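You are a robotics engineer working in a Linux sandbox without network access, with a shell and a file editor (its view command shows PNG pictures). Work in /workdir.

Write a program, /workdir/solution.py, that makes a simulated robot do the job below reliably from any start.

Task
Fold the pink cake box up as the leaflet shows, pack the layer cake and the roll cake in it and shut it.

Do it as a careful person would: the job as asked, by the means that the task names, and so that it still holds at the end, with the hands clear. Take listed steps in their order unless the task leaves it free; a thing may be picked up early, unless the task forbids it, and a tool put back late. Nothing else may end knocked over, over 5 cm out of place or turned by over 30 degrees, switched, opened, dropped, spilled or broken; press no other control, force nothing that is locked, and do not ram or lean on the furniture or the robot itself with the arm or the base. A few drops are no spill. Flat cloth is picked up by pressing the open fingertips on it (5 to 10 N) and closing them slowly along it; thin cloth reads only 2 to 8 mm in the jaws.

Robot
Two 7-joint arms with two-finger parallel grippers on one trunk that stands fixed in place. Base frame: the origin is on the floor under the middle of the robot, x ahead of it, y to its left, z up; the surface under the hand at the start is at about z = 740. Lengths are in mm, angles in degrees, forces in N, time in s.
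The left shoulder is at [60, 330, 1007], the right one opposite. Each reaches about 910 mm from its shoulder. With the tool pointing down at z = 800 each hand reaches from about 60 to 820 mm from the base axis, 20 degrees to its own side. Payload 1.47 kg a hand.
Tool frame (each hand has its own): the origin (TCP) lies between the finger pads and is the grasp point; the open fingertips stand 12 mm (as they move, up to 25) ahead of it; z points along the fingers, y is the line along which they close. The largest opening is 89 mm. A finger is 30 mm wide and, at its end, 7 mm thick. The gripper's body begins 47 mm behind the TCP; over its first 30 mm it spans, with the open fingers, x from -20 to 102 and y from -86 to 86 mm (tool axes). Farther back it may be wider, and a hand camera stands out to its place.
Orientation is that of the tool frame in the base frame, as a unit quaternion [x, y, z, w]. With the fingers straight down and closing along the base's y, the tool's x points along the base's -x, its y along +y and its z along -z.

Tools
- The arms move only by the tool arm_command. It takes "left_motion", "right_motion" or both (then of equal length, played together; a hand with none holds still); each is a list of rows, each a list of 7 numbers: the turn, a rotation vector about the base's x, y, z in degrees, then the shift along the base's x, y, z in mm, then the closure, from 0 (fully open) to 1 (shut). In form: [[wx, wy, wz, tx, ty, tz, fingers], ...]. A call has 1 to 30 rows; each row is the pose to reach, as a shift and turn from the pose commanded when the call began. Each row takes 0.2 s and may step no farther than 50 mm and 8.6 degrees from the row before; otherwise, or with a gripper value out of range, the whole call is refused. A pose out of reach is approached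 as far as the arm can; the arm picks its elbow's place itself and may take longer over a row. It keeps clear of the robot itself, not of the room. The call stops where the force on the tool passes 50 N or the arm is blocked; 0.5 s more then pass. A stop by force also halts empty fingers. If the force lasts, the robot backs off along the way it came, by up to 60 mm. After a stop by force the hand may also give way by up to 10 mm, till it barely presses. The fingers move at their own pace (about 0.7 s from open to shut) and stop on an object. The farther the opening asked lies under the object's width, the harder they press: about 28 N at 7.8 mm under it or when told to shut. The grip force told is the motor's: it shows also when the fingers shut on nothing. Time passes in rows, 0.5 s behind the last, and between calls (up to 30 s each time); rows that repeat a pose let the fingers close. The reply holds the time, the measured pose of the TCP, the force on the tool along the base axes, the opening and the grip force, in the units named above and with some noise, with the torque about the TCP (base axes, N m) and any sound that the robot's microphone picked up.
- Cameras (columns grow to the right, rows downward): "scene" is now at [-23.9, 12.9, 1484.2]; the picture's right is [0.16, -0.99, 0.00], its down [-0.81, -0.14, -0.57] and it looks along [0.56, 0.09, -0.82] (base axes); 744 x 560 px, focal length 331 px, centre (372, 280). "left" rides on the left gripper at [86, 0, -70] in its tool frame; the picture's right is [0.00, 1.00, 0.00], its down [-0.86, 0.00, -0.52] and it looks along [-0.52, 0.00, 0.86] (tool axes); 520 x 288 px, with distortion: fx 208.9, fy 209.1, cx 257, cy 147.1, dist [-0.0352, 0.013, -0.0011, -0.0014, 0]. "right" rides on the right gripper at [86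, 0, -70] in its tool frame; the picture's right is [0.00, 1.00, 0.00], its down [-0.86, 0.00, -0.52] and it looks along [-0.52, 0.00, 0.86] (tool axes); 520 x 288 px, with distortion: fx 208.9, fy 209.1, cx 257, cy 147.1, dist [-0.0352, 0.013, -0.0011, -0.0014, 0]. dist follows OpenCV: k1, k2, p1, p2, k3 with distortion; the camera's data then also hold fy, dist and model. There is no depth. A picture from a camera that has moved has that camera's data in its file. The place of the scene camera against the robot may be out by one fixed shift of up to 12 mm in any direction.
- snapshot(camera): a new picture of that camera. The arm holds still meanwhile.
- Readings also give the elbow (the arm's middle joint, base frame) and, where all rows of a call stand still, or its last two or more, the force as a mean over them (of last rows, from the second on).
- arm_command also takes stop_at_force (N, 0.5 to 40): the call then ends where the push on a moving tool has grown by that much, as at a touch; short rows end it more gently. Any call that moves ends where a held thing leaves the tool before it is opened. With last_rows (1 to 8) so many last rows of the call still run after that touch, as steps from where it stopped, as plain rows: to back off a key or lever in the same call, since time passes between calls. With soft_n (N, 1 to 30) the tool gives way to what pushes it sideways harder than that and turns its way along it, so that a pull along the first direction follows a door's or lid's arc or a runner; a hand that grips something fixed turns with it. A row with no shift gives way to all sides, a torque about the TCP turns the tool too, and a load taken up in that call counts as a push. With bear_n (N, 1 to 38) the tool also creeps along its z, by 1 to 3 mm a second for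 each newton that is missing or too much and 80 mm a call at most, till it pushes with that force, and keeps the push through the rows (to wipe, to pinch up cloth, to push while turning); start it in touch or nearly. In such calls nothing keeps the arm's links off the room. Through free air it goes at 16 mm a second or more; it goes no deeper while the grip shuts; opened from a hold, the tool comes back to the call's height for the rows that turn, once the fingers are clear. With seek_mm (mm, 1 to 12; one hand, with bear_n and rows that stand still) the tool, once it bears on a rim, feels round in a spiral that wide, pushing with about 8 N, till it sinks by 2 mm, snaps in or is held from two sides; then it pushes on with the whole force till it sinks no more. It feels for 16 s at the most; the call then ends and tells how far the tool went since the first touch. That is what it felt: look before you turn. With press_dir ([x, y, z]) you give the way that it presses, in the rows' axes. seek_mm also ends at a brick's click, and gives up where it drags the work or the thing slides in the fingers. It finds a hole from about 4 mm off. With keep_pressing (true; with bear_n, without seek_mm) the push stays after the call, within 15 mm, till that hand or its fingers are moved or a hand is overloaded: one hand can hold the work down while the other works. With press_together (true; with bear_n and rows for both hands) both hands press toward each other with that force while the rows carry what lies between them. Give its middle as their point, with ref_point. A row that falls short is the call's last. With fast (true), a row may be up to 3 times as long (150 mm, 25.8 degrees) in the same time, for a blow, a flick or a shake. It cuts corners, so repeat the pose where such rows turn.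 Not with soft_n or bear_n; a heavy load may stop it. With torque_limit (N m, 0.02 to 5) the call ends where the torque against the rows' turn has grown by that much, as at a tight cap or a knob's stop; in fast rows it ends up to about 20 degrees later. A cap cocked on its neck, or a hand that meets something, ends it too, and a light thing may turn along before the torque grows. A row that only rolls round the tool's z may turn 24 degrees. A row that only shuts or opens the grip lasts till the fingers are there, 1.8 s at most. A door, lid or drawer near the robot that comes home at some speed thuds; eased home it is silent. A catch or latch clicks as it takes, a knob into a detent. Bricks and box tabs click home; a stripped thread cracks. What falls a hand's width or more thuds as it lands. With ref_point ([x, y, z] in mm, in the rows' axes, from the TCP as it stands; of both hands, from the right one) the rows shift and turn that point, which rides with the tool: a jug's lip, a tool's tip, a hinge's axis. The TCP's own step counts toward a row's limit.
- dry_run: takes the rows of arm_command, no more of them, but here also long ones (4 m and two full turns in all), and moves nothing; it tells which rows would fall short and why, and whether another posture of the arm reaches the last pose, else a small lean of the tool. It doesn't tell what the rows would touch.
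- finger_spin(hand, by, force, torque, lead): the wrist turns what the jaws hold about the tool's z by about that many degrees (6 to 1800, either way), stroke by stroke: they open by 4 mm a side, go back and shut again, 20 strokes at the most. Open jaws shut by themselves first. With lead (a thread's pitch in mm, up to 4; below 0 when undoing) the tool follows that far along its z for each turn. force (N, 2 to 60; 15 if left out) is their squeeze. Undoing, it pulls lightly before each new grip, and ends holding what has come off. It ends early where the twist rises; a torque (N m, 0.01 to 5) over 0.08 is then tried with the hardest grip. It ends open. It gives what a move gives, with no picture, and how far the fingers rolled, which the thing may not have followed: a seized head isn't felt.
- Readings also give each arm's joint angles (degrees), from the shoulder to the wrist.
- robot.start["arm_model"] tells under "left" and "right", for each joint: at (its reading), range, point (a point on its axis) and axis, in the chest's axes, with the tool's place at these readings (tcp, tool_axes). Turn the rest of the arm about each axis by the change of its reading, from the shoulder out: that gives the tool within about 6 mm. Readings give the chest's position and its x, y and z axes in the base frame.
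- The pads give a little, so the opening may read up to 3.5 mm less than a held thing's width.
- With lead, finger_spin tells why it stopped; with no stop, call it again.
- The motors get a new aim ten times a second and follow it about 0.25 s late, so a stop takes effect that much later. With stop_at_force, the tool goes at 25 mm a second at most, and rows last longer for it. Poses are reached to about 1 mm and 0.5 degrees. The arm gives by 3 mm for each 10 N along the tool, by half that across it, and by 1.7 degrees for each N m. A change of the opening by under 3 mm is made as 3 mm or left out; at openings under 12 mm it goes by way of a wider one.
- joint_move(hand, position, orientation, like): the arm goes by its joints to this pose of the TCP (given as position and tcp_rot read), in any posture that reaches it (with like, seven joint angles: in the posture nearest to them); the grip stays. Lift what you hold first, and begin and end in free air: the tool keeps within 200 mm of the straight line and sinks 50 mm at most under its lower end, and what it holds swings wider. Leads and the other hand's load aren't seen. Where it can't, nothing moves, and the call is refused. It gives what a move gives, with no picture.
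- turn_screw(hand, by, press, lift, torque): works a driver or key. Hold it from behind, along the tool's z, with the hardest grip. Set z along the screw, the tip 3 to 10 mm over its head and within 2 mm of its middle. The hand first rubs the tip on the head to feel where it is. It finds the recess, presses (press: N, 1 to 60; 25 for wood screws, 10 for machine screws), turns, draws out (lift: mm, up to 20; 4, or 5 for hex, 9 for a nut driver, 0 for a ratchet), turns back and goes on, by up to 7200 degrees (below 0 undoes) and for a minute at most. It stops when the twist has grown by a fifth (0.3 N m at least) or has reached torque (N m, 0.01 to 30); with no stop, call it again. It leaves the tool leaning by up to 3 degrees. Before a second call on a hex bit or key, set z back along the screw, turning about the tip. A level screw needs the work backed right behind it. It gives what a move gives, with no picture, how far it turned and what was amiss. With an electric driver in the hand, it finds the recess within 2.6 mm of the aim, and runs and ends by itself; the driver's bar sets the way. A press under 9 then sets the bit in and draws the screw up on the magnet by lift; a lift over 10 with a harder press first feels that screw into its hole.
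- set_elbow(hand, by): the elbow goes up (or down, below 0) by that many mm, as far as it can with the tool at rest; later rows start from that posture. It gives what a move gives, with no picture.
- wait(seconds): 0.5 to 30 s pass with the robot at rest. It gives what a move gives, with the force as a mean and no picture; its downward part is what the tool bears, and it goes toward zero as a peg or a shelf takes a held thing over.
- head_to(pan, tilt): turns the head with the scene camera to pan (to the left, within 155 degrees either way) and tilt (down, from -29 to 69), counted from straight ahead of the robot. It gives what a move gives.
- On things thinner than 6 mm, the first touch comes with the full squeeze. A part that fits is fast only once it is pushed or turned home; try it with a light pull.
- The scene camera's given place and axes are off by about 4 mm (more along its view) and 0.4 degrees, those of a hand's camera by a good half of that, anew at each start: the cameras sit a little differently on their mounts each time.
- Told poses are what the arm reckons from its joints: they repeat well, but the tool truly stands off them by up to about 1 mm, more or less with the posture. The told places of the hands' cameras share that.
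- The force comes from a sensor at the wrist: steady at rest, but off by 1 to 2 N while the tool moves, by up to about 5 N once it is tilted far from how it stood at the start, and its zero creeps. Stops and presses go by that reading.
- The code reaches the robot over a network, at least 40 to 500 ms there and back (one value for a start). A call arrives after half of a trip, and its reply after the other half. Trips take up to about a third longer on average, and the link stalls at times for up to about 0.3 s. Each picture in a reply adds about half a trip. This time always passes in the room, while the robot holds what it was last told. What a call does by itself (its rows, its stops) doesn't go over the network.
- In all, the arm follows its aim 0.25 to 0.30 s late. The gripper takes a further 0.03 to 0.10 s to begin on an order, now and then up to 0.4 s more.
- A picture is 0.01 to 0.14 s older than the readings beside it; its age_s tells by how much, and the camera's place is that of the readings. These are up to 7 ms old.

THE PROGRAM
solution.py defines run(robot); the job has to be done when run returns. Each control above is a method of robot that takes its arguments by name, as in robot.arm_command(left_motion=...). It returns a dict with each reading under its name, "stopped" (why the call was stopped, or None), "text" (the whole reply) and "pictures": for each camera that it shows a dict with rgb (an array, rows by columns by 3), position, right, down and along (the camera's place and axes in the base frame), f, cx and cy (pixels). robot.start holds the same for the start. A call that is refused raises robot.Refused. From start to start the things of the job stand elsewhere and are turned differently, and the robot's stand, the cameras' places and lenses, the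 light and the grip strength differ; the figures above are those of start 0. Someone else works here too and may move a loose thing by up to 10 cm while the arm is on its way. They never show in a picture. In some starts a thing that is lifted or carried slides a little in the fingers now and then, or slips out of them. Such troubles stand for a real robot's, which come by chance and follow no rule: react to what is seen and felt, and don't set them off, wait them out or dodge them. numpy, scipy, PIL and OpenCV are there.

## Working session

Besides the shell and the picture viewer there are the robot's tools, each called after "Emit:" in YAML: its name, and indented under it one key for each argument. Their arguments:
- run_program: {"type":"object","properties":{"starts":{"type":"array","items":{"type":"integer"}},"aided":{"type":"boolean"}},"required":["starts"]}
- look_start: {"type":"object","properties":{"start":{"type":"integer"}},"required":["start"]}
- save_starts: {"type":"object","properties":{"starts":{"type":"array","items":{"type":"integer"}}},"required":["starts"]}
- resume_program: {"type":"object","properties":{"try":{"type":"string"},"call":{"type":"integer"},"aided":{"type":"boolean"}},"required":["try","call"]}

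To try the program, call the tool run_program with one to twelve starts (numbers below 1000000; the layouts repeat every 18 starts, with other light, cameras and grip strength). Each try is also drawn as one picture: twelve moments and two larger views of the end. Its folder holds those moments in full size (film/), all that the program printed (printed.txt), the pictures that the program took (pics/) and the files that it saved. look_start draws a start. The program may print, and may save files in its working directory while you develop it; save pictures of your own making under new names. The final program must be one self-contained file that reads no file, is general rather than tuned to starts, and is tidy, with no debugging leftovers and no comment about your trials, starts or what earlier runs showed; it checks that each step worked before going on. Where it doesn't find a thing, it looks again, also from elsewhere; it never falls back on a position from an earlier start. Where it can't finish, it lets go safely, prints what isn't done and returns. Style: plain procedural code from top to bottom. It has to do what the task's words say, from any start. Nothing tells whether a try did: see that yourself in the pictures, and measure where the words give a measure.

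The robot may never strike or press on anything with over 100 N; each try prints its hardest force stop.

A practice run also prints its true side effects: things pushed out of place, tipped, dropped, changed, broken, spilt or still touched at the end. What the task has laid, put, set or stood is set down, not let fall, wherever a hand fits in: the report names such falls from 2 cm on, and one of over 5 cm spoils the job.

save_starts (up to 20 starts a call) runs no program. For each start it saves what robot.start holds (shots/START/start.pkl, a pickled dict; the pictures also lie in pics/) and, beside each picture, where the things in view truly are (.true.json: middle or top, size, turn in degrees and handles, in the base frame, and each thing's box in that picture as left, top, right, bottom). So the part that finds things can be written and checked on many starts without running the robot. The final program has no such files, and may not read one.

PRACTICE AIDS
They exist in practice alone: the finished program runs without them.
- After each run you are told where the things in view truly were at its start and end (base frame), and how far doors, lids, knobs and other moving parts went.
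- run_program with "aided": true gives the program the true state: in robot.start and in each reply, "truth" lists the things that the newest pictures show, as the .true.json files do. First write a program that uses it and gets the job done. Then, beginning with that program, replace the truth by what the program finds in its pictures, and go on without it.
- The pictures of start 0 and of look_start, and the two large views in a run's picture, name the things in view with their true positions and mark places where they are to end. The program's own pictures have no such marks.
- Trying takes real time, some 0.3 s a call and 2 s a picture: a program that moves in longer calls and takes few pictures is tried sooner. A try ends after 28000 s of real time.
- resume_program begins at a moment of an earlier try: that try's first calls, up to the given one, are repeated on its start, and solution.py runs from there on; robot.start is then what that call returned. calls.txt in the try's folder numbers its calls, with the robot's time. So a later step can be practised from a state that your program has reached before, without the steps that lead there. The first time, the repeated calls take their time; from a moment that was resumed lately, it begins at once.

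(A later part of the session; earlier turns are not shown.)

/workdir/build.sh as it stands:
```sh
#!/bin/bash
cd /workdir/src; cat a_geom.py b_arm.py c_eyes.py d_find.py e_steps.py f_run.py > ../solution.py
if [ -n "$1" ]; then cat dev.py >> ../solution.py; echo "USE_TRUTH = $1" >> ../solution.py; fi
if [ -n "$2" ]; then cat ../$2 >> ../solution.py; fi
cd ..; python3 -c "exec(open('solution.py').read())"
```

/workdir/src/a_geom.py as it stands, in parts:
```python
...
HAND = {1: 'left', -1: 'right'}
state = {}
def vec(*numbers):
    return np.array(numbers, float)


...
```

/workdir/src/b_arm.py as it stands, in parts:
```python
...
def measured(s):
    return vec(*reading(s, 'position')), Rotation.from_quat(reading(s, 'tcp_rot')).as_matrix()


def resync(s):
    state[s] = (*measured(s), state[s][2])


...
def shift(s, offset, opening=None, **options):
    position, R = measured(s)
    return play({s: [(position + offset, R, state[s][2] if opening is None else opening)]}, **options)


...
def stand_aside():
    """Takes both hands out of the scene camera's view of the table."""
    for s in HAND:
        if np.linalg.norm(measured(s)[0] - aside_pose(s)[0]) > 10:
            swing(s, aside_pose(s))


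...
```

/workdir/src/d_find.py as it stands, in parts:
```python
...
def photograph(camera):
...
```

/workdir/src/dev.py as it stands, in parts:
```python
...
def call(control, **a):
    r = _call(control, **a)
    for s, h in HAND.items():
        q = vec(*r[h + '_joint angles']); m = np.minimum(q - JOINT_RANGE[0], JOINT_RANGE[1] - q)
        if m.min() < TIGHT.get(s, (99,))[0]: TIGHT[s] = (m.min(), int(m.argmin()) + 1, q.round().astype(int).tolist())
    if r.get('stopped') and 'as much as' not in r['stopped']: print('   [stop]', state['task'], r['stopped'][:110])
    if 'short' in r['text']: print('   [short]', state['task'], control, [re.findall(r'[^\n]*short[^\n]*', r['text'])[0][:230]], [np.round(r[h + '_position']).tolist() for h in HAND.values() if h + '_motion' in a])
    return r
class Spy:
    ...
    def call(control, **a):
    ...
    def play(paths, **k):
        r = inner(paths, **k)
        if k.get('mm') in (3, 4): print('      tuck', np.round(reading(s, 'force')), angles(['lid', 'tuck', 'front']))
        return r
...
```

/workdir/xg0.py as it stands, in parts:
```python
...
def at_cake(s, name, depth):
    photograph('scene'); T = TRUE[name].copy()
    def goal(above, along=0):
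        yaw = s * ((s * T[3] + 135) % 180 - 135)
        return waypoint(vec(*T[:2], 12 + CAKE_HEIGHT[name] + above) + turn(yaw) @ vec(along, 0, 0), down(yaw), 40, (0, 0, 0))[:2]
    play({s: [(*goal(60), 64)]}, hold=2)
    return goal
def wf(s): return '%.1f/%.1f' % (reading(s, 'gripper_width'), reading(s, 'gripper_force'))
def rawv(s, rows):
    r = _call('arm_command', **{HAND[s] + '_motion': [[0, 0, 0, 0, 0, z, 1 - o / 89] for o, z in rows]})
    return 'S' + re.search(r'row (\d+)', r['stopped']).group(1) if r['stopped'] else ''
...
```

```bash
cd /workdir && for n in 2 12 11 4 1 5 8 17 10 15 16 0; do echo "== $n"; awk '/pack the layer|layer/{f=1} f' runs/121_start$n/dev.txt | grep -E "F |grip|stop|Trouble" | grep -v "wall\|wing\|ears" | tr -s ' ' | sed 's/\[stop\] pack the//; s/the thing that was held left the tool//' | cut -c1-70 | tr '\n' '|' | cut -c1-1500; echo; done
```

```text
== 2
 F 2.3 at 38.0/37.6| F 2.3 at 37.2/37.6| F 2.6 at 38.0/37.6| F 1.5 at 38.0/37.6|  layer cake stopped in row 7 (left hand): the held thing left the too| F 0.3 at 37.6/37.6|  layer cake stopped in row 5 (left hand): the held thing left the too| F 0.7 at 36.9/36.6|  layer cake stopped in row 3 (left hand): the held thing left the too| F 0.9 at 36.5/36.6| F 4.2 at 32.9/31.6| grip 4.3 at 32.9/31.6 tips 17.1 (shut 21)| F 4.1 at 32.9/31.6| F 3.7 at 32.9/31.6| F 2.1 at 37.2/37.6| F 2.2 at 38.0/37.6|  roll cake stopped in row 4 (right hand): the held thing left the too| F 0.5 at 38.0/37.6| F 1.8 at 36.9/36.6| F 1.5 at 37.2/36.6| F 1.6 at 36.9/36.6|  roll cake stopped in row 7 (right hand): the held thing left the too| F 0.9 at 36.9/36.6| F 4.2 at 33.2/31.6| grip 4.3 at 33.2/31.6 tips 22.0 (shut 18)| F 4.5 at 33.2/31.6| F 3.9 at 33.2/31.6|

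== 12
 F 2.0 at 38.0/37.6| F 2.2 at 38.0/37.6|  layer cake stopped in row 4 (left hand): the held thing left the too| F 0.9 at 38.0/37.6| F 1.5 at 37.6/37.6|  layer cake stopped in row 4 (left hand): the held thing left the too| F 1.2 at 38.0/37.6|  layer cake stopped in row 4 (left hand): the held thing left the too| F 0.6 at 38.0/37.6|  layer cake stopped in row 4 (left hand): the held thing left the too| F 1.0 at 38.0/37.6|  layer cake stopped in row 5 (left hand): the held thing left the too| F 2.1 at 33.3/32.6|Trouble while trying to pack the layer cake: the fingers do not feel t| F 0.0 at 37.3/37.6| F 0.2 at 36.3/36.6| F 0.6 at 35.6/35.6| F 0.3 at 35.6/35.6| F 1.0 at 33.7/34.6| F 1.4 at 34.0/33.6| F 3.2 at 33.7/33.6|  layer cake stopped in row 6 (left hand): the held thing left the too| F 3.2 at 28.7/28.6| grip 3.1 at 28.7/28.6 tips 16.2 (shut 23)| F 3.2 at 28.7/28.6| F 2.9 at 28.7/28.6| F 1.5 at 38.0/37.6|  roll cake stopped in row 4 (right hand): the held thing left the too| F 0.7 at 38.0/37.6|  roll cake stopped in row 4 (right hand): the held thing left the too| F 0.8 at 38.0/37.6| F 2.2 at 37.0/37.6| grip 2.1 at 37.0/37.6 tips 22.5 (shut 21)| F 2.2 at 37.0/37.6| F 1.6 at 36.3/37.6|

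== 11
  layer cake stopped in row 4 (left hand): the held thing left the too| F 0.9 at 37.8/37.6|  layer cake stopped in row 4 (left hand): the held thing left the too| F 0.8 at 37.4/37.6| F 1.5 at 36.3/37.6| F 1.3 at 36.7/36.6|  layer cake stopped in row 4 (left hand): the held thing left the too| F 0.8 at 36.7/36.6| F 1.4 at 35.9/36.6| F 1.7 at 35.1/35.6| F 5.3 at 32.4/30.6| grip 5.3 at 32.4/30.6 tips 17.4 (shut 23)| F 5.1 at 32.4/30.6| F 4.9 at 32.4/30.6| F 1.8 at 37.8/37.6| F 3.3 at 36.3/37.6| grip 3.0 at 36.3/37.6 tips 22.5 (shut 23)| F 3.0 at 36.3/37.6| F 3.0 at 36.3/37.6|

== 4
 F 2.4 at 38.1/37.6| F 2.1 at 38.1/37.6| F 2.5 at 37.1/37.6| F 1.8 at 38.1/37.6|  layer cake stopped in row 4 (left hand): the held thing left the too| F 0.6 at 38.4/37.6| F 0.8 at 37.7/37.6|  layer cake stopped in row 5 (left hand): the held thing left the too| F 0.3 at 38.1/37.6| F 4.7 at 32.6/31.6| grip 4.7 at 32.6/31.6 tips 17.2 (shut 24)| F 4.8 at 32.6/31.6| F 4.6 at 32.6/31.6| F 2.1 at 38.1/37.6| F 2.2 at 37.1/37.6|  roll cake stopped in row 4 (right hand): the held thing left the too| F 0.9 at 38.1/37.6| F 0.9 at 37.7/37.6| F 0.8 at 38.1/37.6| F 1.4 at 37.1/37.6| F 1.2 at 37.7/37.6| F 4.0 at 34.3/32.6| grip 4.4 at 34.3/32.6 tips 22.5 (shut 23)| F 4.2 at 34.3/32.6| F 3.9 at 34.3/32.6|

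== 1
 F 2.3 at 38.1/37.6|  layer cake stopped in row 7 (left hand): the held thing left the too| F 0.9 at 38.1/37.6|  layer cake stopped in row 5 (left hand): the held thing left the too| F 0.7 at 37.6/37.6| F 0.7 at 38.1/37.6|  layer cake stopped in row 5 (left hand): the held thing left the too| F 0.3 at 38.1/37.6| F 1.4 at 36.5/36.6| F 1.0 at 36.8/36.6| F 4.3 at 33.6/31.6| grip 4.6 at 33.6/31.6 tips 17.1 (shut 23)| F 4.1 at 33.6/31.6| F 3.5 at 33.3/31.6| F 1.7 at 38.1/37.6|  roll cake stopped in row 6 (right hand): the held thing left the too| F 1.7 at 38.1/37.6| F 1.9 at 37.6/37.6| F 1.4 at 38.4/37.6| F 1.7 at 38.1/37.6|  roll cake stopped in row 7 (right hand): the held thing left the too| F 0.6 at 38.1/37.6|  roll cake stopped in row 5 (right hand): the held thing left the too| F 0.4 at 38.1/37.6| F 4.8 at 33.3/31.6| grip 4.9 at 33.3/31.6 tips 21.9 (shut 22)| F 4.9 at 33.3/31.6| F 4.9 at 33.3/31.6|

== 5
 F 2.0 at 38.0/37.6| F 2.0 at 38.0/37.6| F 1.5 at 38.4/37.6| F 1.8 at 38.0/37.6| F 1.9 at 38.0/37.6| F 1.9 at 38.4/37.6| F 2.0 at 38.4/37.6| F 6.0 at 34.4/32.6| grip 6.2 at 34.4/32.6 tips 16.7 (shut 23)| F 5.8 at 34.4/32.6| F 6.0 at 34.4/32.6| F 2.0 at 38.0/37.6| F 1.7 at 38.4/37.6| F 1.9 at 38.0/37.6|  roll cake stopped in row 6 (right hand): the held thing left the too| F 1.9 at 38.0/37.6|  roll cake stopped in row 6 (right hand): the held thing left the too| F 1.9 at 38.0/37.6| F 1.8 at 37.6/37.6| F 1.8 at 38.4/37.6| F 5.7 at 34.4/32.6| grip 6.3 at 34.4/32.6 tips 22.2 (shut 23)| F 5.4 at 34.4/32.6| F 5.5 at 34.4/32.6|

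== 8
 F 1.9 at 37.8/37.6|  layer cake stopped in row 6 (left hand): the held thing left the too| F 2.1 at 37.8/37.6| F 2.3 at 37.8/37.6|  layer cake stopped in row 7 (left hand): the held thing left the too| F 0.3 at 37.8/37.6| F 1.5 at 36.7/36.6| F 1.4 at 37.1/36.6| F 1.5 at 36.7/36.6| F 4.6 at 33.5/31.6| grip 4.9 at 33.5/31.6 tips 16.6 (shut 21)| F 4.3 at 33.5/31.6| F 5.2 at 33.1/31.6| F 1.6 at 37.8/37.6| F 1.6 at 37.8/37.6| F 1.5 at 37.8/37.6| F 1.2 at 38.2/37.6| F 1.7 at 37.8/37.6| F 2.3 at 37.8/37.6| F 1.7 at 37.8/37.6| F 5.7 at 34.3/32.6| grip 5.8 at 34.3/32.6 tips 22.4 (shut 21)| F 5.7 at 34.3/32.6| F 5.8 at 34.3/32.6|

== 17
 F 2.1 at 37.9/37.6| F 2.0 at 37.6/37.6| F 1.9 at 37.9/37.6| F 2.3 at 37.9/37.6| F 2.4 at 37.6/37.6| F 1.9 at 38.4/37.6| F 2.4 at 37.9/37.6| F 6.2 at 34.4/32.6| grip 6.3 at 34.4/32.6 tips 17.5 (shut 20)| F 6.1 at 34.4/32.6| F 5.7 at 34.4/32.6| F 2.1 at 37.9/37.6|  roll cake stopped in row 5 (right hand): the held thing left the too| F 0.9 at 37.6/37.6|  roll cake stopped in row 6 (right hand): the held thing left the too| F 0.8 at 37.6/37.6| F 2.0 at 36.4/37.6| grip 1.9 at 36.4/37.6 tips 22.0 (shut 23)| F 1.8 at 36.4/37.6| F 1.7 at 36.4/37.6|

== 10
 F 2.2 at 38.1/37.6|  layer cake stopped in row 5 (left hand): the held thing left the too| F 0.5 at 38.1/37.6| F 1.7 at 36.0/36.6| F 2.1 at 36.0/35.6| F 2.7 at 35.3/35.6| F 2.7 at 35.3/35.6| F 3.6 at 34.3/35.6| grip 3.2 at 34.3/35.6 tips 17.5 (shut 18)| F 3.4 at 34.3/35.6| F 2.9 at 34.3/35.6|  roll cake stopped in row 4 (right hand): the held thing left the too|  roll cake stopped in row 3 (right hand): the held thing left the too| F 0.8 at 38.1/37.6| F 1.6 at 36.8/37.6| grip 2.0 at 36.8/37.6 tips 22.2 (shut 20)| F 1.8 at 36.8/37.6| F 1.7 at 36.8/37.6|

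== 15
 F 2.2 at 38.0/37.6| F 2.1 at 37.6/37.6| F 2.0 at 38.4/37.6| F 2.0 at 38.0/37.6| F 2.0 at 37.6/37.6| F 1.9 at 38.4/37.6| F 1.8 at 38.0/37.6| F 6.0 at 34.4/32.6| grip 6.3 at 34.4/32.6 tips 17.1 (shut 22)| F 6.0 at 34.4/32.6| F 5.9 at 34.0/32.6| F 1.8 at 38.0/37.6|  roll cake stopped in row 6 (right hand): the held thing left the too| F 0.7 at 38.4/37.6| F 1.3 at 37.6/37.6|  roll cake stopped in row 5 (right hand): the held thing left the too| F 1.3 at 37.6/37.6| F 1.3 at 38.0/37.6| F 1.4 at 37.2/37.6| F 1.2 at 37.6/37.6| F 4.0 at 34.4/32.6| grip 3.3 at 34.4/32.6 tips 22.4 (shut 23)| F 4.3 at 34.4/32.6| F 4.2 at 34.0/32.6|

== 16
 F 2.3 at 38.1/37.6| F 2.0 at 37.8/37.6|  layer cake stopped in row 4 (left hand): the held thing left the too| F 0.8 at 38.4/37.6| F 1.3 at 37.8/37.6| F 1.7 at 36.8/37.6| F 2.3 at 35.8/36.6| grip 2.1 at 35.8/36.6 tips 17.7 (shut 23)| F 1.8 at 35.8/36.6| F 2.0 at 35.8/36.6| F 1.7 at 38.1/37.6| F 2.4 at 37.1/37.6| F 2.3 at 37.1/37.6| F 2.1 at 38.1/37.6| F 3.3 at 36.5/37.6| grip 3.1 at 36.5/37.6 tips 21.8 (shut 23)| F 3.0 at 36.5/37.6| F 3.4 at 36.5/37.6|

== 0
 F 1.8 at 38.1/37.6| F 2.0 at 38.1/37.6|  layer cake stopped in row 7 (left hand): the held thing left the too| F 1.8 at 38.1/37.6|  layer cake stopped in row 6 (left hand): the held thing left the too| F 0.9 at 38.1/37.6| F 1.1 at 37.5/37.6| F 1.3 at 38.1/37.6| F 1.8 at 36.7/37.6| F 5.0 at 33.5/31.6| grip 5.3 at 33.5/31.6 tips 17.6 (shut 18)| F 5.5 at 33.5/31.6| F 4.7 at 33.5/31.6| F 1.9 at 38.1/37.6| F 2.2 at 37.3/37.6| F 1.5 at 38.1/37.6| F 1.7 at 38.1/37.6|  roll cake stopped in row 6 (right hand): the held thing left the too| F 0.9 at 38.1/37.6| F 1.1 at 37.5/37.6| F 1.1 at 38.1/37.6| F 3.8 at 34.3/32.6| grip 3.6 at 34.3/32.6 tips 21.5 (shut 22)| F 3.6 at 34.3/32.6| F 3.6 at 34.3/32.6|
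```

```bash
cd /workdir && for r in 094 097 103 105; do echo "#### $r"; d=$(ls -d runs/${r}_start* | head -1); awk '/^USE_TRUTH/{f=1} f' $d/solution.py | grep -v "^exec\|^print\|USE_TRUTH" | head -30 | cut -c1-220; for d in runs/${r}_start*; do echo "-- $d"; grep -v "scene\|^$" $d/printed.txt | cut -c1-420 | head -4; done; done
```

```text
#### 094
def lay_out(): call('head_to', pan=0, tilt=57); stand_aside()
def fold_box(): pass
def raw(s, rows, **k):
    r = _call('arm_command', **{HAND[s] + '_motion': [[0, 0, 0, 0, 0, z, 1 - o / 89] for o, z in rows]}, **k)
    return 'S%s ' % re.search(r'row (\d+)', r['stopped']).group(1) if r['stopped'] else ''
def at_cake(s, name, depth):
    photograph('scene'); T = TRUE[name].copy()
    def goal(above, along=0):
        yaw = s * ((s * T[3] + 135) % 180 - 135)
        return waypoint(vec(*T[:2], 12 + CAKE_HEIGHT[name] + above) + turn(yaw) @ vec(along, 0, 0), down(yaw), 40, (0, 0, 0))[:2]
    play({s: [(*goal(60), 64)]}, hold=2)
    return goal
def wf(s): return '%.1f/%.1f' % (reading(s, 'gripper_width'), reading(s, 'gripper_force'))
def rawv(s, rows):
    r = _call('arm_command', **{HAND[s] + '_motion': [[0, 0, 0, 0, 0, z, 1 - o / 89] for o, z in rows]})
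    return 'S' + re.search(r'row (\d+)', r['stopped']).group(1) if r['stopped'] else ''
def trial_series(s, name, depth, ways, rounds, adapt=True):
    rng = np.random.default_rng(int(abs(state['reading']['right_position'][0] * 10))); goal = at_cake(s, name, depth); w0 = 42.0; out = []
    for n in range(rounds):
      for k, way in ways.items():
        call('wait', seconds=0.5); t = state['reading']['truth']; t = t.get('things', t) if isinstance(t, dict) else t
        c = next(x for x in t if x['name'] == name); yaw = s * ((s * c['yaw'] + 135) % 180 - 135)
        P = vec(*c['centre'][:2], 12 + CAKE_HEIGHT[name] - depth) + turn(yaw) @ vec(0, rng.uniform(-1.5, 1.5), 0)
        p, R, _ = waypoint(P, down(yaw + rng.uniform(-1.5, 1.5)), 40, (0, 0, 0))
        play({s: [(p, R, 50)]}, hold=2, mm=25)
        S, w = way(s, w0); resync(s)
        S += rawv(s, [(w, 5), (w, 10), (w, 15)] + [(w, 15)] * 4).lower(); ws = []
        for j in range(3):
            ws.append((reading(s, 'gripper_width'), reading(s, 'gripper_force')))
            if j < 2: S += rawv(s, [(w, 0)]).lower()
-- runs/094_start11
The box is folded, packed and shut.
-- runs/094_start4
The box is folded, packed and shut.
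-- runs/094_start6
The box is folded, packed and shut.
#### 097
def deep(d):
    def way(s, w0):
        t0 = state['reading']['time_s']
        S = rawv(s, [(w0 - d, 0)]); dt = state['reading']['time_s'] - t0; w = reading(s, 'gripper_width'); f = reading(s, 'gripper_force')
        return S + '(%.1f %.1f %.1f)' % (dt, w - w0 + d, f), w0 - d
    return way
def pack_and_shut():
  for s, name, depth in ((1, 'layer cake', 24), (-1, 'roll cake', 21)):
    trial_series(s, name, depth, dict(C=deep(9.5)), 14)
  stand_aside(); call('head_to', pan=150, tilt=-20); photograph('scene'); photograph('left'); photograph('right')
-- runs/097_start0
layer cake C(1.5 1.8 6.4):6.3/45 C(0.9 1.8 6.1):5.6/44 C(1.1 1.8 5.7):5.7/44 C(1.0 2.3 6.6):5.4/43 C(1.0 1.8 5.2):5.7/44 C(1.0 2.3 6.1):5.0/43 C(1.0 2.3 6.2):5.6/44 C(1.0 2.3 6.0):5.4/43 C(1.2 2.3 6.0):5.5/43 C(1.0 2.3 5.8):5.7/44 C(1.0 2.3 5.4):5.6/44 C(1.0 2.3 5.8):5.3/43 C(1.0 2.3 5.5):5.3/43 C(1.0 2.3 5.5):5.8/44
roll cake C(1.7 1.8 6.8):6.1/44 C(0.9 1.8 5.7):5.7/44 C(1.0 1.8 6.2):5.4/43 C(1.2 1.8 6.3):5.7/44 C(1.4 1.8 5.6):5.7/44 C(1.0 1.8 5.8):5.4/43 C(1.0 1.8 5.8):5.7/44 C(1.0 1.8 5.6):5.5/43 C(1.0 1.8 5.3):5.4/43 C(1.0 1.8 5.6):5.6/44 C(1.0 1.8 6.2):5.7/44 C(1.0 1.8 5.9):5.3/43 C(1.0 1.8 5.6):5.5/43 C(1.0 1.8 5.9):5.5/43
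The box is folded, packed and shut.
-- runs/097_start11
layer cake C(1.7 1.0 6.7):6.0/43 C(1.2 -4.0 15.6)s2!:1.6/36 C(1.0 0.9 8.8):7.2/40 C(1.2 -3.0 18.0)s2!:3.3/33 C(1.1 0.1 14.7)s3!:1.6/28
roll cake C(1.8 1.4 7.0):7.0/46 CS1(1.8 0.6 6.0)s3!:1.4/35 C(1.5 2.7 10.1):9.8/45 C(1.2 2.3 11.0):9.5/45 C(1.0 2.3 10.8):9.1/44 C(1.0 1.9 11.5):9.5/44 C(1.9 2.7 8.7):8.2/42 C(1.9 2.3 9.6):9.4/44 C(1.7 2.3 9.0):9.1/44 C(1.6 2.3 9.2):9.2/44 C(1.0 1.9 11.2):9.3/44 C(1.6 2.3 9.1):8.9/43 C(1.6 2.3 9.4):9.2/44 C(1.7 2.3 8.9):9.0/44
The box is folded, packed and shut.
-- runs/097_start4
layer cake C(1.3 1.8 5.7):5.4/43 C(1.3 1.5 5.6):5.4/43 C(1.3 1.8 6.2):5.5/43 C(1.3 1.8 6.2):5.3/43 C(1.3 1.8 5.7):5.8/44 C(1.5 1.8 5.8):6.1/44 C(2.2 1.2 6.3):5.3/43 C(1.8 1.2 6.0):5.9/43 C(2.0 1.5 7.0):5.6/43 C(2.1 1.2 5.8):5.7/43 C(1.3 1.8 4.7):4.8/42 C(1.3 1.5 5.0):5.1/42 C(1.3 1.5 5.4):5.3/43 C(1.7 -3.9 14.6)s1!:3.0/38
roll cake C(1.5 1.8 5.7):6.2/45 C(1.3 1.8 5.4):5.8/44 C(1.2 1.8 5.9):5.7/44 C(2.1 1.5 6.0):6.3/44 C(1.3 0.8 8.0)s2!:1.2/36 C(2.0 2.2 7.3):7.5/41 C(2.2 2.2 8.6):9.0/44 C(2.0 2.2 8.1):7.6/42 C(2.0 2.2 7.8):7.4/41 C(1.9 1.9 9.3):8.6/43 C(2.0 1.9 8.9):8.8/43 C(2.0 2.2 7.8):8.1/42 C(1.8 2.2 8.2):8.5/43 C(2.1 2.2 7.0):7.6/42
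The box is folded, packed and shut.
-- runs/097_start6
layer cake C(1.3 0.8 8.0):5.4/43 C(2.4 1.2 3.4):3.6/39 CS1(1.9 0.7 1.4)!:1.4/33 C(2.0 1.5 8.0):8.8/40 C(2.0 1.5 8.7):8.9/41 C(1.3 1.2 11.1):7.6/38 C(2.2 1.5 8.1):7.4/38 C(2.0 1.2 8.7):8.7/40 C(2.2 1.5 7.4):7.4/38 C(2.0 1.5 8.6):8.5/40 C(2.2 1.5 7.8):7.8/38 C(1.9 1.2 7.8)!:7.0/37 C(1.3 1.2 9.6):7.0/37 C(1.5 0.5 11.5):7.4/38
roll cake C(2.0 1.2 6.1):5.8/43 C(1.7 -4.6 13.6)s1!:0.6/34 C(2.4 1.7 7.4):7.0/39 C(1.7 -1.1 22.2):2.5/30
The box is folded, packed and shut.
#### 103
def cake_true(name):
    t = state['reading']['truth']; t = t.get('things', t) if isinstance(t, dict) else t
    return next(x for x in t if x['name'] == name)
def pack_and_shut():
  rng = np.random.default_rng(int(abs(state['reading']['right_position'][0] * 10)))
  for s, name, w, depth in ((1, 'layer cake', 29.5, 25), (-1, 'roll cake', 30.5, 23)):
    goal = at_cake(s, name, depth); out = []; air = []
    for n in range(3):
        rawv(s, [(50, 0)]); rawv(s, [(w, 0)] * 4); air.append(reading(s, 'gripper_width') - w)
    rawv(s, [(64, 0)])
    for n in range(14):
        call('wait', seconds=0.5); c = cake_true(name); yaw = s * ((s * c['yaw'] + 135) % 180 - 135)
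        P = vec(*c['centre'][:2], 12 + CAKE_HEIGHT[name] - depth) + turn(yaw) @ vec(rng.uniform(-3, 3), rng.uniform(-1.5, 1.5), 0)
        p, R, _ = waypoint(P, down(yaw + rng.uniform(-1.5, 1.5)), 40, (0, 0, 0))
        play({s: [(p, R, 50)]}, hold=2, mm=25)
        S = rawv(s, [(w, 0)] * 5); resync(s)
        S += rawv(s, [(w, 5), (w, 10), (w, 15)] + [(w, 15)] * 4).lower(); ws = []
        if n == 0: call('wait', seconds=30)
        for j in range(2):
            ws.append((reading(s, 'gripper_width'), reading(s, 'gripper_force')))
            if j < 1: S += rawv(s, [(w, 0)]).lower()
        up = cake_true(name)['centre'][2] - c['centre'][2]
        W, F = np.mean(ws, 0)
        out.append('%s%s%.1f/%.1f' % (S, '' if up > 11 else '!', W - w, F))
        resync(s); _call('arm_command', **{HAND[s] + '_motion': [[0, 0, 0, *((p - state[s][0]) * f).tolist(), 1 - w / 89] for f in (0.4, 0.7, 0.95)]})
        raw(s, [(50, 0)]); resync(s); state[s] = (*state[s][:2], 50)
        if F < 4.5: break
    print(name[:5], 'air', np.round(air, 1), ' '.join(out))
    shift(s, vec(0, 0, 80), 56)
  stand_aside(); call('head_to', pan=150, tilt=-20); photograph('scene'); photograph('left'); photograph('right')
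-- runs/103_start1
layer air [-0.7 -0.7 -0.7] 2.2/6.6 2.5/5.8 2.5/5.9 2.2/7.1 2.5/6.5 2.5/6.3 2.2/6.9 2.5/6.2 2.5/5.9 2.2/7.3 2.5/6.8 2.5/5.8 2.2/7.2 2.5/6.1
roll  air [0.2 0.2 0.2] 2.8/6.6 2.3/6.9 2.8/6.4 2.8/6.1 2.3/7.2 2.8/6.3 2.8/6.0 2.3/7.4 2.8/6.8 2.8/5.9 2.8/5.7 2.3/7.0 2.8/6.0 2.8/6.0
The box is folded, packed and shut.
-- runs/103_start11
layer air [-0.6 -0.6 -0.6] 1.3/6.8 1.3/6.2 0.9/6.5 S5s5!0.5/2.4
roll  air [0.3 0.3 0.3] 1.5/7.2 1.9/6.8 1.9/7.5 1.9/6.7 1.9/7.1 1.9/6.8 1.9/7.0 1.9/7.0 1.9/6.6 1.9/7.1 1.9/6.7 1.5/7.0 1.5/7.4 1.5/6.2
The box is folded, packed and shut.
-- runs/103_start4
layer air [-0.6 -0.6 -0.6] 1.4/7.3 1.4/5.7 S50.4/3.1
roll  air [0.4 0.4 0.4] 1.8/7.2 1.8/7.4 1.8/6.7 1.8/6.8 1.8/7.2 2.1/6.3 1.8/6.9 1.8/7.2 1.8/7.2 1.8/6.4 1.8/6.4 1.8/7.2 1.8/7.0 1.8/7.2
The box is folded, packed and shut.
-- runs/103_start43
layer air [-0.7 -0.7 -0.7] 2.4/8.1 2.0/8.2 2.4/7.5 2.0/8.5 2.4/7.1 2.4/7.1 2.4/7.3 2.4/6.9 2.0/8.5 2.4/7.2 2.4/7.1 2.4/6.9 2.4/6.8 2.4/7.2
roll  air [0.4 0.4 0.4] 2.3/6.5 1.8/6.6 2.3/5.8 2.3/6.0 2.3/5.3 2.3/5.5 1.8/5.8 2.3/6.2 2.3/5.6 2.3/5.8 2.3/5.8 2.3/5.6 1.8/6.2 1.8/5.9
The box is folded, packed and shut.
-- runs/103_start6
layer air [-0.6 -0.6 -0.6] 1.4/7.8 1.4/6.3 S50.4/2.2
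roll  air [0.4 0.4 0.4] S50.4/1.9
The box is folded, packed and shut.
#### 105
def cake_true(name):
    t = state['reading']['truth']; t = t.get('things', t) if isinstance(t, dict) else t
    return next(x for x in t if x['name'] == name)
W_L, W_R = 30.56, 30.56
def pack_and_shut():
  rng = np.random.default_rng(int(abs(state['reading']['right_position'][0] * 10)))
  for s, name, w, depth in ((1, 'layer cake', W_L, 25), (-1, 'roll cake', W_R, 23)):
    goal = at_cake(s, name, depth); out = []; air = []
    for n in range(1):
        rawv(s, [(50, 0)]); rawv(s, [(w, 0)] * 4); air.append(reading(s, 'gripper_width') - w)
    rawv(s, [(64, 0)])
    for n in range(16):
        call('wait', seconds=0.5); c = cake_true(name); yaw = s * ((s * c['yaw'] + 135) % 180 - 135)
        P = vec(*c['centre'][:2], 12 + CAKE_HEIGHT[name] - depth) + turn(yaw) @ vec(rng.uniform(-3, 3), rng.uniform(-1.5, 1.5), 0)
        p, R, _ = waypoint(P, down(yaw + rng.uniform(-1.5, 1.5)), 40, (0, 0, 0))
        play({s: [(p, R, 50)]}, hold=2, mm=25)
        S = rawv(s, [(w, 0)] * 5); resync(s)
        S += rawv(s, [(w, 5), (w, 10), (w, 15)] + [(w, 15)] * 4).lower(); ws = []
        for j in range(2):
            ws.append((reading(s, 'gripper_width'), reading(s, 'gripper_force')))
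            if j < 1: S += rawv(s, [(w, 0)]).lower()
        up = cake_true(name)['centre'][2] - c['centre'][2]
        W, F = np.mean(ws, 0)
        out.append('%s%s%.1f/%.1f' % (S, '' if up > 11 else '!', W - w, F))
        resync(s); _call('arm_command', **{HAND[s] + '_motion': [[0, 0, 0, *((p - state[s][0]) * f).tolist(), 1 - w / 89] for f in (0.4, 0.7, 0.95)]})
        raw(s, [(50, 0)]); resync(s); state[s] = (*state[s][:2], 50)
        if F < 3.5: break
    print(name[:5], 'air', np.round(air, 1), ' '.join(out))
    shift(s, vec(0, 0, 80), 56)
  stand_aside(); call('head_to', pan=150, tilt=-20); photograph('scene'); photograph('left'); photograph('right')
-- runs/105_start11
layer air [0.2] 1.0/6.8 S5!0.2/1.5
roll  air [0.2] S5!-0.6/0.1
The box is folded, packed and shut.
-- runs/105_start4
layer air [0.3] S5!0.3/1.5
roll  air [0.3] 1.4/7.6 1.7/6.6 1.7/7.0 1.7/6.8 1.7/6.9 1.4/7.4 1.7/6.5 1.4/6.8 1.4/7.5 1.7/7.0 1.7/6.3 1.4/6.5 1.4/6.9 1.7/6.0 1.7/6.4 1.4/6.8
The box is folded, packed and shut.
-- runs/105_start6
layer air [0.3] 0.7/5.2 S5!-1.0/2.8
roll  air [0.3] 1.0/6.6 S50.7/0.9
The box is folded, packed and shut.
```

```bash
cd /workdir && for r in 094 098; do echo "#### $r"; d=$(ls -d runs/${r}_start* | head -1); awk '/^USE_TRUTH/{f=1} f' $d/solution.py | awk '/shift\(s, vec\(0, 0, 80\), 56\)/&&!g{g=1;next} g' | head -24 | cut -c1-220; for d in runs/${r}_start*; do echo "-- $d"; cat $d/dev.txt $d/printed.txt 2>/dev/null | grep  "^layer\|^roll" | cut -c1-600 | head -2; done; done
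```

```text
#### 094
def staged(*ds):
    def way(s, w0):
        out = ''
        for d in ds:
            S = rawv(s, [(w0 - d, 0)] * 6); out += '[%s%s]' % (S + ' ' * bool(S), '%.1f' % (reading(s, 'gripper_width') - w0 + d))
        return out, w0 - ds[-1]
    return way
def pack_and_shut():
  for s, name, depth, way in ((1, 'layer cake', 25, dict(K=staged(0.2, 3.3, 6.4))), (-1, 'roll cake', 22, dict(L=staged(2.5, 6.5)))):
    trial_series(s, name, depth, way, 20)
  stand_aside(); call('head_to', pan=150, tilt=-20)
-- runs/094_start11
layer cake K[0.3][-0.1][S4 0.7]!:1.1/37 K[-1.4][-0.3][0.5]:4.9/40 K[-1.8][S4 -0.3][S5 1.6]:3.5/38 K[0.1][S4 0.5][S5 0.9]s4!:1.2/34 K[0.1][S6 0.5][S5 0.9]!:2.2/33 K[0.2][-0.6][0.2]:3.9/33 K[-0.1][0.2][S5 1.0]s4!:1.8/30
roll cake L[-0.9][S5 1.9]:2.1/39 L[0.2][-0.5]:5.8/42 L[-0.6][S5 1.0]s4!:0.0/33 L[0.7][1.6]:7.5/41 L[-1.3][1.6]:7.3/41 L[-0.5][2.0]:6.7/40 L[0.7][1.6]:7.6/41 L[S5 1.5][1.2]:6.7/39 L[-0.5][1.6]:6.8/40 L[-0.1][1.2]:6.6/39 L[-0.5][1.6]:6.5/39 L[-0.1][1.2]:6.8/39 L[-0.1][S6 2.0]:3.5/33 L[0.3][-0.4]:5.1/35 L[0.3][S5 1.2]:2.2/31 L[-0.5][S6 1.9]:2.3/30 L[-0.2][S5 1.5]s4!:0.1/26
-- runs/094_start4
layer cake K[0.4][S5 0.4][0.1]:3.1/41 K[-0.3][0.4][S5 0.4]!:0.7/37 K[0.6][-0.7][0.3]:5.0/40 K[0.2][S5 -0.1][S6 0.3]!:0.7/33 K[-0.4][-0.3][S6 1.8]:4.6/35 K[0.3][-0.0][S6 0.7]!:1.3/29
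roll cake L[-0.7][S6 0.2]:0.6/37 L[S6 0.1][S6 1.0]:1.3/34 L[0.2][S5 1.8]s3!:2.3/32 L[-1.2][S5 2.5]s3!:3.0/32 L[-0.1][S5 0.8]:2.3/31 L[S5 0.4][S5 3.1]:3.4/30 L[0.1][S5 1.0]:2.5/30
-- runs/094_start6
layer cake K[0.4][-1.6][0.1]:4.0/42 K[0.4][-1.6][S4 0.8]!:1.4/38 K[0.2][-1.5][S5 1.9]:3.2/37 K[0.8][0.1][-0.8]:5.4/39 K[0.4][S6 0.1][-0.8]:4.8/38 K[-0.2][S6 0.1][S5 0.9]!:1.6/34 K[0.1][-0.2][0.5]:4.3/36 K[0.1][-0.2][S4 1.5]:2.7/32 K[-0.1][-0.4][S6 1.0]s3!:1.5/30
roll cake L[-0.7][S5 2.2]:1.5/37 L[-0.8][S4 0.5]:1.6/34 L[-0.3][S5 2.0]:2.2/31 L[S6 0.4][0.6]:4.5/33 L[-0.0][-0.4]:7.0/36 L[-0.0][S4 1.3]:2.0/29
#### 098
-- runs/098_start11
layer cake a(-1.1 7.0)!:5.5/43 b(-0.3 0.1)!:1.0/37 a(1.0 4.9):4.1/38 b(-0.6 7.6)!:6.6/41 a(0.6 5.2):3.4/37 b(1.4 4.8):2.4/36 a(-0.2 7.2)!:6.6/40 b(0.6 3.0)!:1.9/33 a(0.6 1.6)!:1.2/30 bS8(1.8 5.1):3.0/30
roll cake a(-1.1 5.9)!:5.9/44 b(-1.1 6.1):5.7/44 a(-1.1 6.3):5.4/43 b(0.1 2.5):2.7/40 a(-0.7 7.0)!:6.8/44 b(0.5 2.0):1.9/38 a(-0.2 6.6)!:7.0/43 b(-0.6 8.2)!:7.5/43 a(0.6 2.1):1.9/35 b(1.3 4.2):4.0/37 a(0.1 3.0):3.1/34 b(0.5 2.9):2.1/33 a(1.6 4.7):4.1/35 b(0.8 3.6):1.7/31 a(2.0 3.1):3.7/31 b(0.9 2.6):1.9/29
-- runs/098_start4
layer cake a(-1.1 6.9)!:6.0/44 b(-1.4 7.3)!:3.4/41 a(0.3 0.2)!:0.3/36 b(0.8 3.1):2.7/35 a(-1.2 6.5)!:6.5/40 b(-0.9 6.9)!:5.9/39 a(-0.2 0.2)!:0.9/32 b(1.4 4.2):4.2/34 a(0.7 2.7):2.8/31 b(1.4 4.6):2.8/31 a(-1.0 6.0)!:5.9/35 b(0.7 3.6):3.0/31 a(-1.0 6.8)!:6.2/35 b(-1.0 6.5)!:5.7/34 a(1.1 2.1):1.7/29 b(1.3 4.1):3.8/31
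roll cake a(-1.1 6.8)!:5.7/44 b(-1.1 6.2)!:6.0/44 a(-1.1 5.3)!:5.7/44 b(-1.4 7.1)!:6.7/45 a(-1.1 5.7)!:5.8/44 b(-1.1 6.1)!:5.9/44 a(-1.1 6.3)!:5.4/43 b(-1.1 6.0)!:5.7/44 a(-1.1 5.7)!:5.7/44 b(-1.1 5.8)!:5.6/44 a(0.6 4.0):3.9/42 b(0.6 2.3):2.0/39 a(0.4 4.6)!:4.7/41 b(1.0 3.6):3.0/39 a(-1.0 5.7)!:6.2/43 b(-1.3 7.2)!:7.1/43
-- runs/098_start6
layer cake a(-1.1 7.3)!:5.7/43 b(3.0 0.0)!:0.9/38 a(-4.2 13.2)!:2.0/35 b(0.6 5.7)s2s1!:2.5/34 a(0.4 2.2)!:1.8/31 b(1.0 4.3):3.4/31 a(1.7 7.6)s2!:1.8/28 b(0.8 4.0):3.5/29
roll cake a(1.7 5.3):1.0/37 b(-0.7 8.1)!:7.9/43 a(0.6 1.6):1.5/34 b(-0.2 6.3):5.9/37 a(0.9 1.5):1.7/31 b(0.2 2.4):2.1/29
```

```bash
cd /workdir && cat > xs.py <<'EOF'
exec(open('/workdir/xg0.py').read())
print = builtins.print
def cake_true(name):
    t = state['reading']['truth']; t = t.get('things', t) if isinstance(t, dict) else t
    return next(x for x in t if x['name'] == name)
def pack_and_shut():
  for s, name, depth, kw in ((1, 'layer cake', 25, dict(by=-6, force=4, lead=-1)), (-1, 'roll cake', 23, dict(by=-12, force=3, lead=-4))):
    goal = at_cake(s, name, depth); p, R = goal(-depth); play({s: [(p, R, 64)]}, hold=2, mm=25)
    for n in range(2):
        play({s: [(p, R, 46)]}, hold=2)
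        t0 = state['reading']['time_s']
        try:
            r = call('finger_spin', hand=HAND[s], **kw)
        except Exception as e:
            print('refused', e); break
        print(name[:5], '%.1f s' % (r['time_s'] - t0), wf(s), (measured(s)[0] - p).round(1), [l for l in r['text'].split('\n') if not re.match(r'(left|right|chest|head|time)', l)][:2], cake_true(name).get('size'))
        resync(s)
        call('wait', seconds=1); print('   ', wf(s))
    play({s: [(p, R, 46)]}, hold=2); rawv(s, [(38, 0)] * 2); print('  check', wf(s))
    rawv(s, [(56, 0)]); resync(s); shift(s, vec(0, 0, 80), 56)
  stand_aside(); call('head_to', pan=150, tilt=-20); photograph('scene'); photograph('left'); photograph('right')
EOF
./build.sh False xs.py
```

```text
(no output)
```

Emit:
run_program:
  starts: [4,6,1]
  aided: true

```text
start 4: the program ran to its end; ended at 83 s after 39 calls; force stops 0; side effects: layer cake broken; roll cake broken; picture: runs/122_start4/film.png
truly, at the start (base frame, mm): pink cake box middle [562.0, -28.0, 741.0], turned -108.0 degrees; layer cake middle [671.0, 388.0, 769.0], turned -150.0 degrees; pink cake box inside top [566.0, -29.0, 742.0], turned -108.0 degrees; roll cake middle [711.0, -298.0, 769.0], turned -155.0 degrees; pink cake box left front ear middle [513.0, 116.0, 741.0], turned to -0.0 degrees (shut 90.0, open 0.0); pink cake box front wall middle [474.0, 1.0, 741.0], turned to 0.0 degrees (shut 90.0, open 0.0); pink cake box left outer wall middle [601.0, 91.0, 741.0], turned to 0.0 degrees (shut 90.0, open 0.0); pink cake box left wall top middle [610.0, 121.0, 741.0], turned to 0.0 degrees (shut 90.0, open 0.0); pink cake box left inner wall middle [620.0, 150.0, 741.0], turned to 0.0 degrees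 (shut 90.0, open 0.0); pink cake box right front ear middle [438.0, -115.0, 741.0], turned to -0.0 degrees (shut 90.0, open 0.0); pink cake box left back ear middle [686.0, 60.0, 741.0], turned to 0.0 degrees (shut 90.0, open 0.0); pink cake box back wall middle [650.0, -57.0, 741.0], turned to -0.0 degrees (shut 90.0, open 0.0); pink cake box right outer wall middle [523.0, -147.0, 741.0], turned to 0.0 degrees (shut 90.0, open 0.0); pink cake box right wall top middle [513.0, -176.0, 741.0], turned to 0.0 degrees (shut 90.0, open 0.0); black work board middle [671.0, 388.0, 746.0], turned -150.0 degrees
truly, at the end (base frame, mm): pink cake box right front ear middle [438.0, -115.0, 741.0], turned to -0.0 degrees (shut 90.0, open 0.0)
truly, parts that move: pink cake box left front ear turns from 90 (shut) to 0 (open) degrees: -0 at the start, -0 to -0 on the way, -0 at the end; pink cake box front wall turns from 90 (shut) to 0 (open) degrees: 0 at the start, 0 to 0 on the way, 0 at the end; pink cake box left outer wall turns from 90 (shut) to 0 (open) degrees: 0 at the start, 0 to 0 on the way, 0 at the end; pink cake box left wall top turns from 90 (shut) to 0 (open) degrees: 0 at the start, 0 to 0 on the way, 0 at the end; pink cake box left inner wall turns from 90 (shut) to 0 (open) degrees: 0 at the start, 0 to 0 on the way, 0 at the end; pink cake box right front ear turns from 90 (shut) to 0 (open) degrees: -0 at the start, -0 to -0 on the way, -0 at the end; pink cake box left back ear turns from 90 (shut) to 0 (open) degrees: 0 at the start, 0 to 0 on the way, 0 at the end; pink cake box back wall turns from 90 (shut) to 0 (open) degrees: -0 at the start, -0 to -0 on the way, -0 at the end
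layer 5.8 s 25.2/0.0 [-0.4 -0.4  1.2] ['fingers rolled: -6.0', 'strokes: 1'] [140.0, 42.0, 34.0]
    25.2/0.1
layer 4.9 s 24.8/0.0 [ 0.4  0.4 -0.2] ['fingers rolled: -6.0', 'strokes: 1'] [140.0, 42.0, 34.0]
    24.8/0.0
  check 38.1/0.1
roll  5.8 s 27.9/0.0 [ 0.  -0.1  0.9] ['fingers rolled: -12.0', 'strokes: 1'] [140.0, 42.0, 35.0]
    27.9/0.0
roll  5.6 s 24.5/0.0 [-0.6 -0.2 -0.6] ['fingers rolled: -12.0', 'strokes: 1'] [140.0, 42.0, 35.0]
    24.5/0.0
  check 37.7/0.1
The box is folded, packed and shut.
done layer [-25.2 430.3 -36. ] roll  [ 224.8 -209.8  -35. ]

start 6: the program ran to its end; ended at 80 s after 39 calls; force stops 0; side effects: layer cake broken; roll cake broken; picture: runs/122_start6/film.png
truly, at the start (base frame, mm): pink cake box middle [547.0, 90.0, 741.0], turned -106.0 degrees; layer cake middle [638.0, 435.0, 769.0], turned -50.0 degrees; pink cake box inside top [550.0, 88.0, 742.0], turned -106.0 degrees; roll cake middle [618.0, -220.0, 769.0], turned -93.0 degrees; pink cake box right inner wall middle [495.0, -90.0, 741.0], turned to 0.0 degrees (shut 90.0, open 0.0); pink cake box right wall top middle [503.0, -61.0, 741.0], turned to 0.0 degrees (shut 90.0, open 0.0); pink cake box left front ear middle [493.0, 232.0, 741.0], turned to -0.0 degrees (shut 90.0, open 0.0); pink cake box right outer wall middle [512.0, -31.0, 741.0], turned to 0.0 degrees (shut 90.0, open 0.0); pink cake box right front ear middle [425.0, -2.0, 741.0], turned to -0.0 degrees (shut 90.0, open 0.0); pink cake box left inner wall middle [598.0, 269.0, 741.0], turned to 0.0 degrees (shut 90.0, open 0.0); pink cake box left wall top middle [590.0, 240.0, 741.0], turned to 0.0 degrees (shut 90.0, open 0.0); pink cake box left outer wall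 middle [581.0, 210.0, 741.0], turned to 0.0 degrees (shut 90.0, open 0.0); red work board middle [618.0, -220.0, 746.0], turned -93.0 degrees; pink cake box right back ear middle [600.0, -53.0, 741.0], turned to 0.0 degrees (shut 90.0, open 0.0); black work board middle [638.0, 435.0, 746.0], turned -50.0 degrees; pink cake box front wall middle [458.0, 115.0, 741.0], turned to 0.0 degrees (shut 90.0, open 0.0)
truly, at the end (base frame, mm): pink cake box front wall middle [458.0, 115.0, 741.0], turned to 0.0 degrees (shut 90.0, open 0.0)
truly, parts that move: pink cake box right inner wall turns from 90 (shut) to 0 (open) degrees: 0 at the start, 0 to 0 on the way, 0 at the end; pink cake box right wall top turns from 90 (shut) to 0 (open) degrees: 0 at the start, 0 to 0 on the way, 0 at the end; pink cake box left front ear turns from 90 (shut) to 0 (open) degrees: -0 at the start, -0 to -0 on the way, -0 at the end; pink cake box right outer wall turns from 90 (shut) to 0 (open) degrees: 0 at the start, 0 to 0 on the way, 0 at the end; pink cake box right front ear turns from 90 (shut) to 0 (open) degrees: -0 at the start, -0 to -0 on the way, -0 at the end; pink cake box left inner wall turns from 90 (shut) to 0 (open) degrees: 0 at the start, 0 to 0 on the way, 0 at the end; pink cake box left wall top turns from 90 (shut) to 0 (open) degrees: 0 at the start, 0 to 0 on the way, 0 at the end; pink cake box left outer wall turns from 90 (shut) to 0 (open) degrees: 0 at the start, 0 to 0 on the way, 0 at the end
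layer 5.6 s 25.2/0.1 [-0.7  0.1 -0. ] ['fingers rolled: -6.0', 'strokes: 1'] [140.0, 42.0, 34.0]
    25.2/0.0
layer 5.2 s 24.8/0.0 [0.  0.1 0.8] ['fingers rolled: -6.0', 'strokes: 1'] [140.0, 42.0, 34.0]
    24.8/0.0
  check 38.1/0.0
roll  5.9 s 25.2/0.1 [0.3 0.2 0.8] ['fingers rolled: -12.0', 'strokes: 1'] [140.0, 42.0, 35.0]
    25.2/0.1
roll  5.2 s 24.5/0.0 [-0.3  0.2 -0.2] ['fingers rolled: -12.0', 'strokes: 1'] [140.0, 42.0, 35.0]
    24.5/0.2
  check 37.7/0.1
The box is folded, packed and shut.
done layer [ -7.6 356.7  62. ] roll  [ 153.7 -278.4   25. ]

start 1: the program ran to its end; ended at 74 s after 39 calls; force stops 0; side effects: layer cake broken; roll cake broken; picture: runs/122_start1/film.png
truly, at the start (base frame, mm): pink cake box middle [550.0, -13.0, 741.0], turned -92.0 degrees; layer cake middle [731.0, 365.0, 769.0], turned -19.0 degrees; pink cake box inside top [554.0, -13.0, 742.0], turned -92.0 degrees; roll cake middle [679.0, -310.0, 769.0], turned -159.0 degrees
truly, at the end (base frame, mm): 
truly, parts that move: pink cake box left front ear turns from 90 (shut) to 0 (open) degrees: -0 at the start, -0 to -0 on the way, -0 at the end; pink cake box left inner wall turns from 90 (shut) to 0 (open) degrees: 0 at the start, 0 to 0 on the way, 0 at the end; pink cake box right inner wall turns from 90 (shut) to 0 (open) degrees: 0 at the start, 0 to 0 on the way, 0 at the end; pink cake box right front ear turns from 90 (shut) to 0 (open) degrees: -0 at the start, -0 to -0 on the way, -0 at the end; pink cake box right wall top turns from 90 (shut) to 0 (open) degrees: 0 at the start, 0 to 0 on the way, 0 at the end; pink cake box left back ear turns from 90 (shut) to 0 (open) degrees: 0 at the start, 0 to 0 on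 the way, 0 at the end; pink cake box left lid wing turns from 90 (shut) to 0 (open) degrees: 0 at the start, 0 to 0 on the way, 0 at the end; pink cake box left wall top turns from 90 (shut) to 0 (open) degrees: 0 at the start, 0 to 0 on the way, 0 at the end
layer 6.2 s 25.3/0.0 [0.1 0.5 0.6] ['fingers rolled: -6.0', 'strokes: 1'] [140.0, 42.0, 34.0]
    25.3/0.0
layer 5.1 s 24.8/0.0 [-0.5 -0.4 -0.2] ['fingers rolled: -6.0', 'strokes: 1'] [140.0, 42.0, 34.0]
    24.8/0.1
  check 38.1/0.1
roll  5.9 s 24.8/0.0 [0.5 0.1 0.4] ['fingers rolled: -12.0', 'strokes: 1'] [140.0, 42.0, 35.0]
    24.8/0.1
roll  5.0 s 24.3/0.0 [-0.5 -0.1  0.2] ['fingers rolled: -12.0', 'strokes: 1'] [140.0, 42.0, 35.0]
    24.3/0.0
  check 37.6/0.0
The box is folded, packed and shut.
done layer [167.7 385.1  79. ] roll  [ 138.3 -292.4  -55. ]
```

```bash
cd /workdir && for r in 098 093 095; do d=$(ls -d runs/${r}_start* | head -1); echo "### $r"; tail -22 $d/solution.py | awk '/^def [a-z_]*\(/&&!/trial_series/{f=1} f' | cut -c1-200; done; grep -n "dry_run" -r *.py | head -3; for n in 4 6 11 12 1 5; do echo -n "$n: "; awk '$4=="snapshot"{print $2-p} {p=$2}' runs/121_start$n/calls.txt 2>/dev/null | sort -n | head -3 | tr '\n' ' '; echo; done
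```

```text
### 098
def say(w, s=1, names=None):
    print('      ', w, 'w %.1f' % reading(s, 'gripper_width'), np.round(reading(s, 'force')), angles(names or [HAND[s] + k for k in (' top', ' inner', ' back ear', ' front ear', ' outer')] + ['front']
_ls = lid_shut
def lid_shut():
    ok = _ls(); t = LOG[-2]['true']['folds']; print('   side view: lid %.1f' % state['folds']['lid'], ok, 'true', t.get('lid'), t.get('tuck'), t.get('front')); return ok
USE_TRUTH = False
exec(open('/workdir/xg0.py').read())
print = builtins.print
def fastG(n, d=9.8, back=3.2):
    def way(s, w0):
        t0 = state['reading']['time_s']
        rawv(s, [(46, 4)])
        S = rawv(s, [(w0 - d if i < n else w0 - d + back, -0.5 * (i + 1)) for i in range(8)]); w = reading(s, 'gripper_width'); f = reading(s, 'gripper_force')
        return S + '(%.1f %.1f)' % (w - w0 + d - back, f), w0 - d + back
    return way
def pack_and_shut():
  for s, name, depth in ((1, 'layer cake', 24), (-1, 'roll cake', 21)):
    trial_series(s, name, depth, dict(a=fastG(1), b=fastG(2)), 8)
  stand_aside(); call('head_to', pan=150, tilt=-20); photograph('scene')
### 093
def direct(d): return lambda s, w0: (rawv(s, [(w0 - d, -0.5)] * 8), w0 - d)
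def eased(d, z): return lambda s, w0: (rawv(s, [(w0 - d, z)] + [(w0 - d + 1.4, -0.5)] * 7), w0 - d + 1.4)
def slide(d):
    def way(s, w0):
        p, R, _ = state[s]; w = w0 - d
        play({s: [(p + (0, 0, 35), R, 50)]}); play({s: [(p + (0, 0, 35), R, 22)]}, hold=1); play({s: [(p + (0, 0, 35), R, w)]}, hold=1)
        return rawv(s, [(w, -3 * k) for k in range(1, 13)] + [(w, -36)] * 6), w
    return way
def pack_and_shut():
  for s, name, depth in ((1, 'layer cake', 25), (-1, 'roll cake', 22)):
    trial_series(s, name, depth, dict(H=eased(6.5, -0.5), I=eased(6.5, -3)), 10)
    trial_series(s, name, depth, dict(J=slide(6.5)), 10)
  stand_aside(); call('head_to', pan=150, tilt=-20)
### 095
def quick(first):
    def way(s, w0):
        if first != 50: rawo(s, [(first, 0)])
        t0 = state['reading']['time_s']
        S = rawo(s, [(w0 - 6.7, -2)]); w = reading(s, 'gripper_width'); dt = state['reading']['time_s'] - t0
        time.sleep(3)
        return S + '(%.0f)' % (w - w0 + 6.7), w0 - 6.7
    return way
print = builtins.print
def pack_and_shut():
  for s, name, depth in ((1, 'layer cake', 24), (-1, 'roll cake', 21)):
    proxy(s, name, depth, 6)
    trial_series(s, name, depth, dict(R=quick(50), P=quick(89)), 6)
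  stand_aside(); call('head_to', pan=150, tilt=-20)
4: 0.3 0.3 0.3 
6: 
11: 0 0 0 
12: 0.1 0.1 0.1 
1: 0 0.1 0.1 
5: 0.1 0.1 0.1 
```

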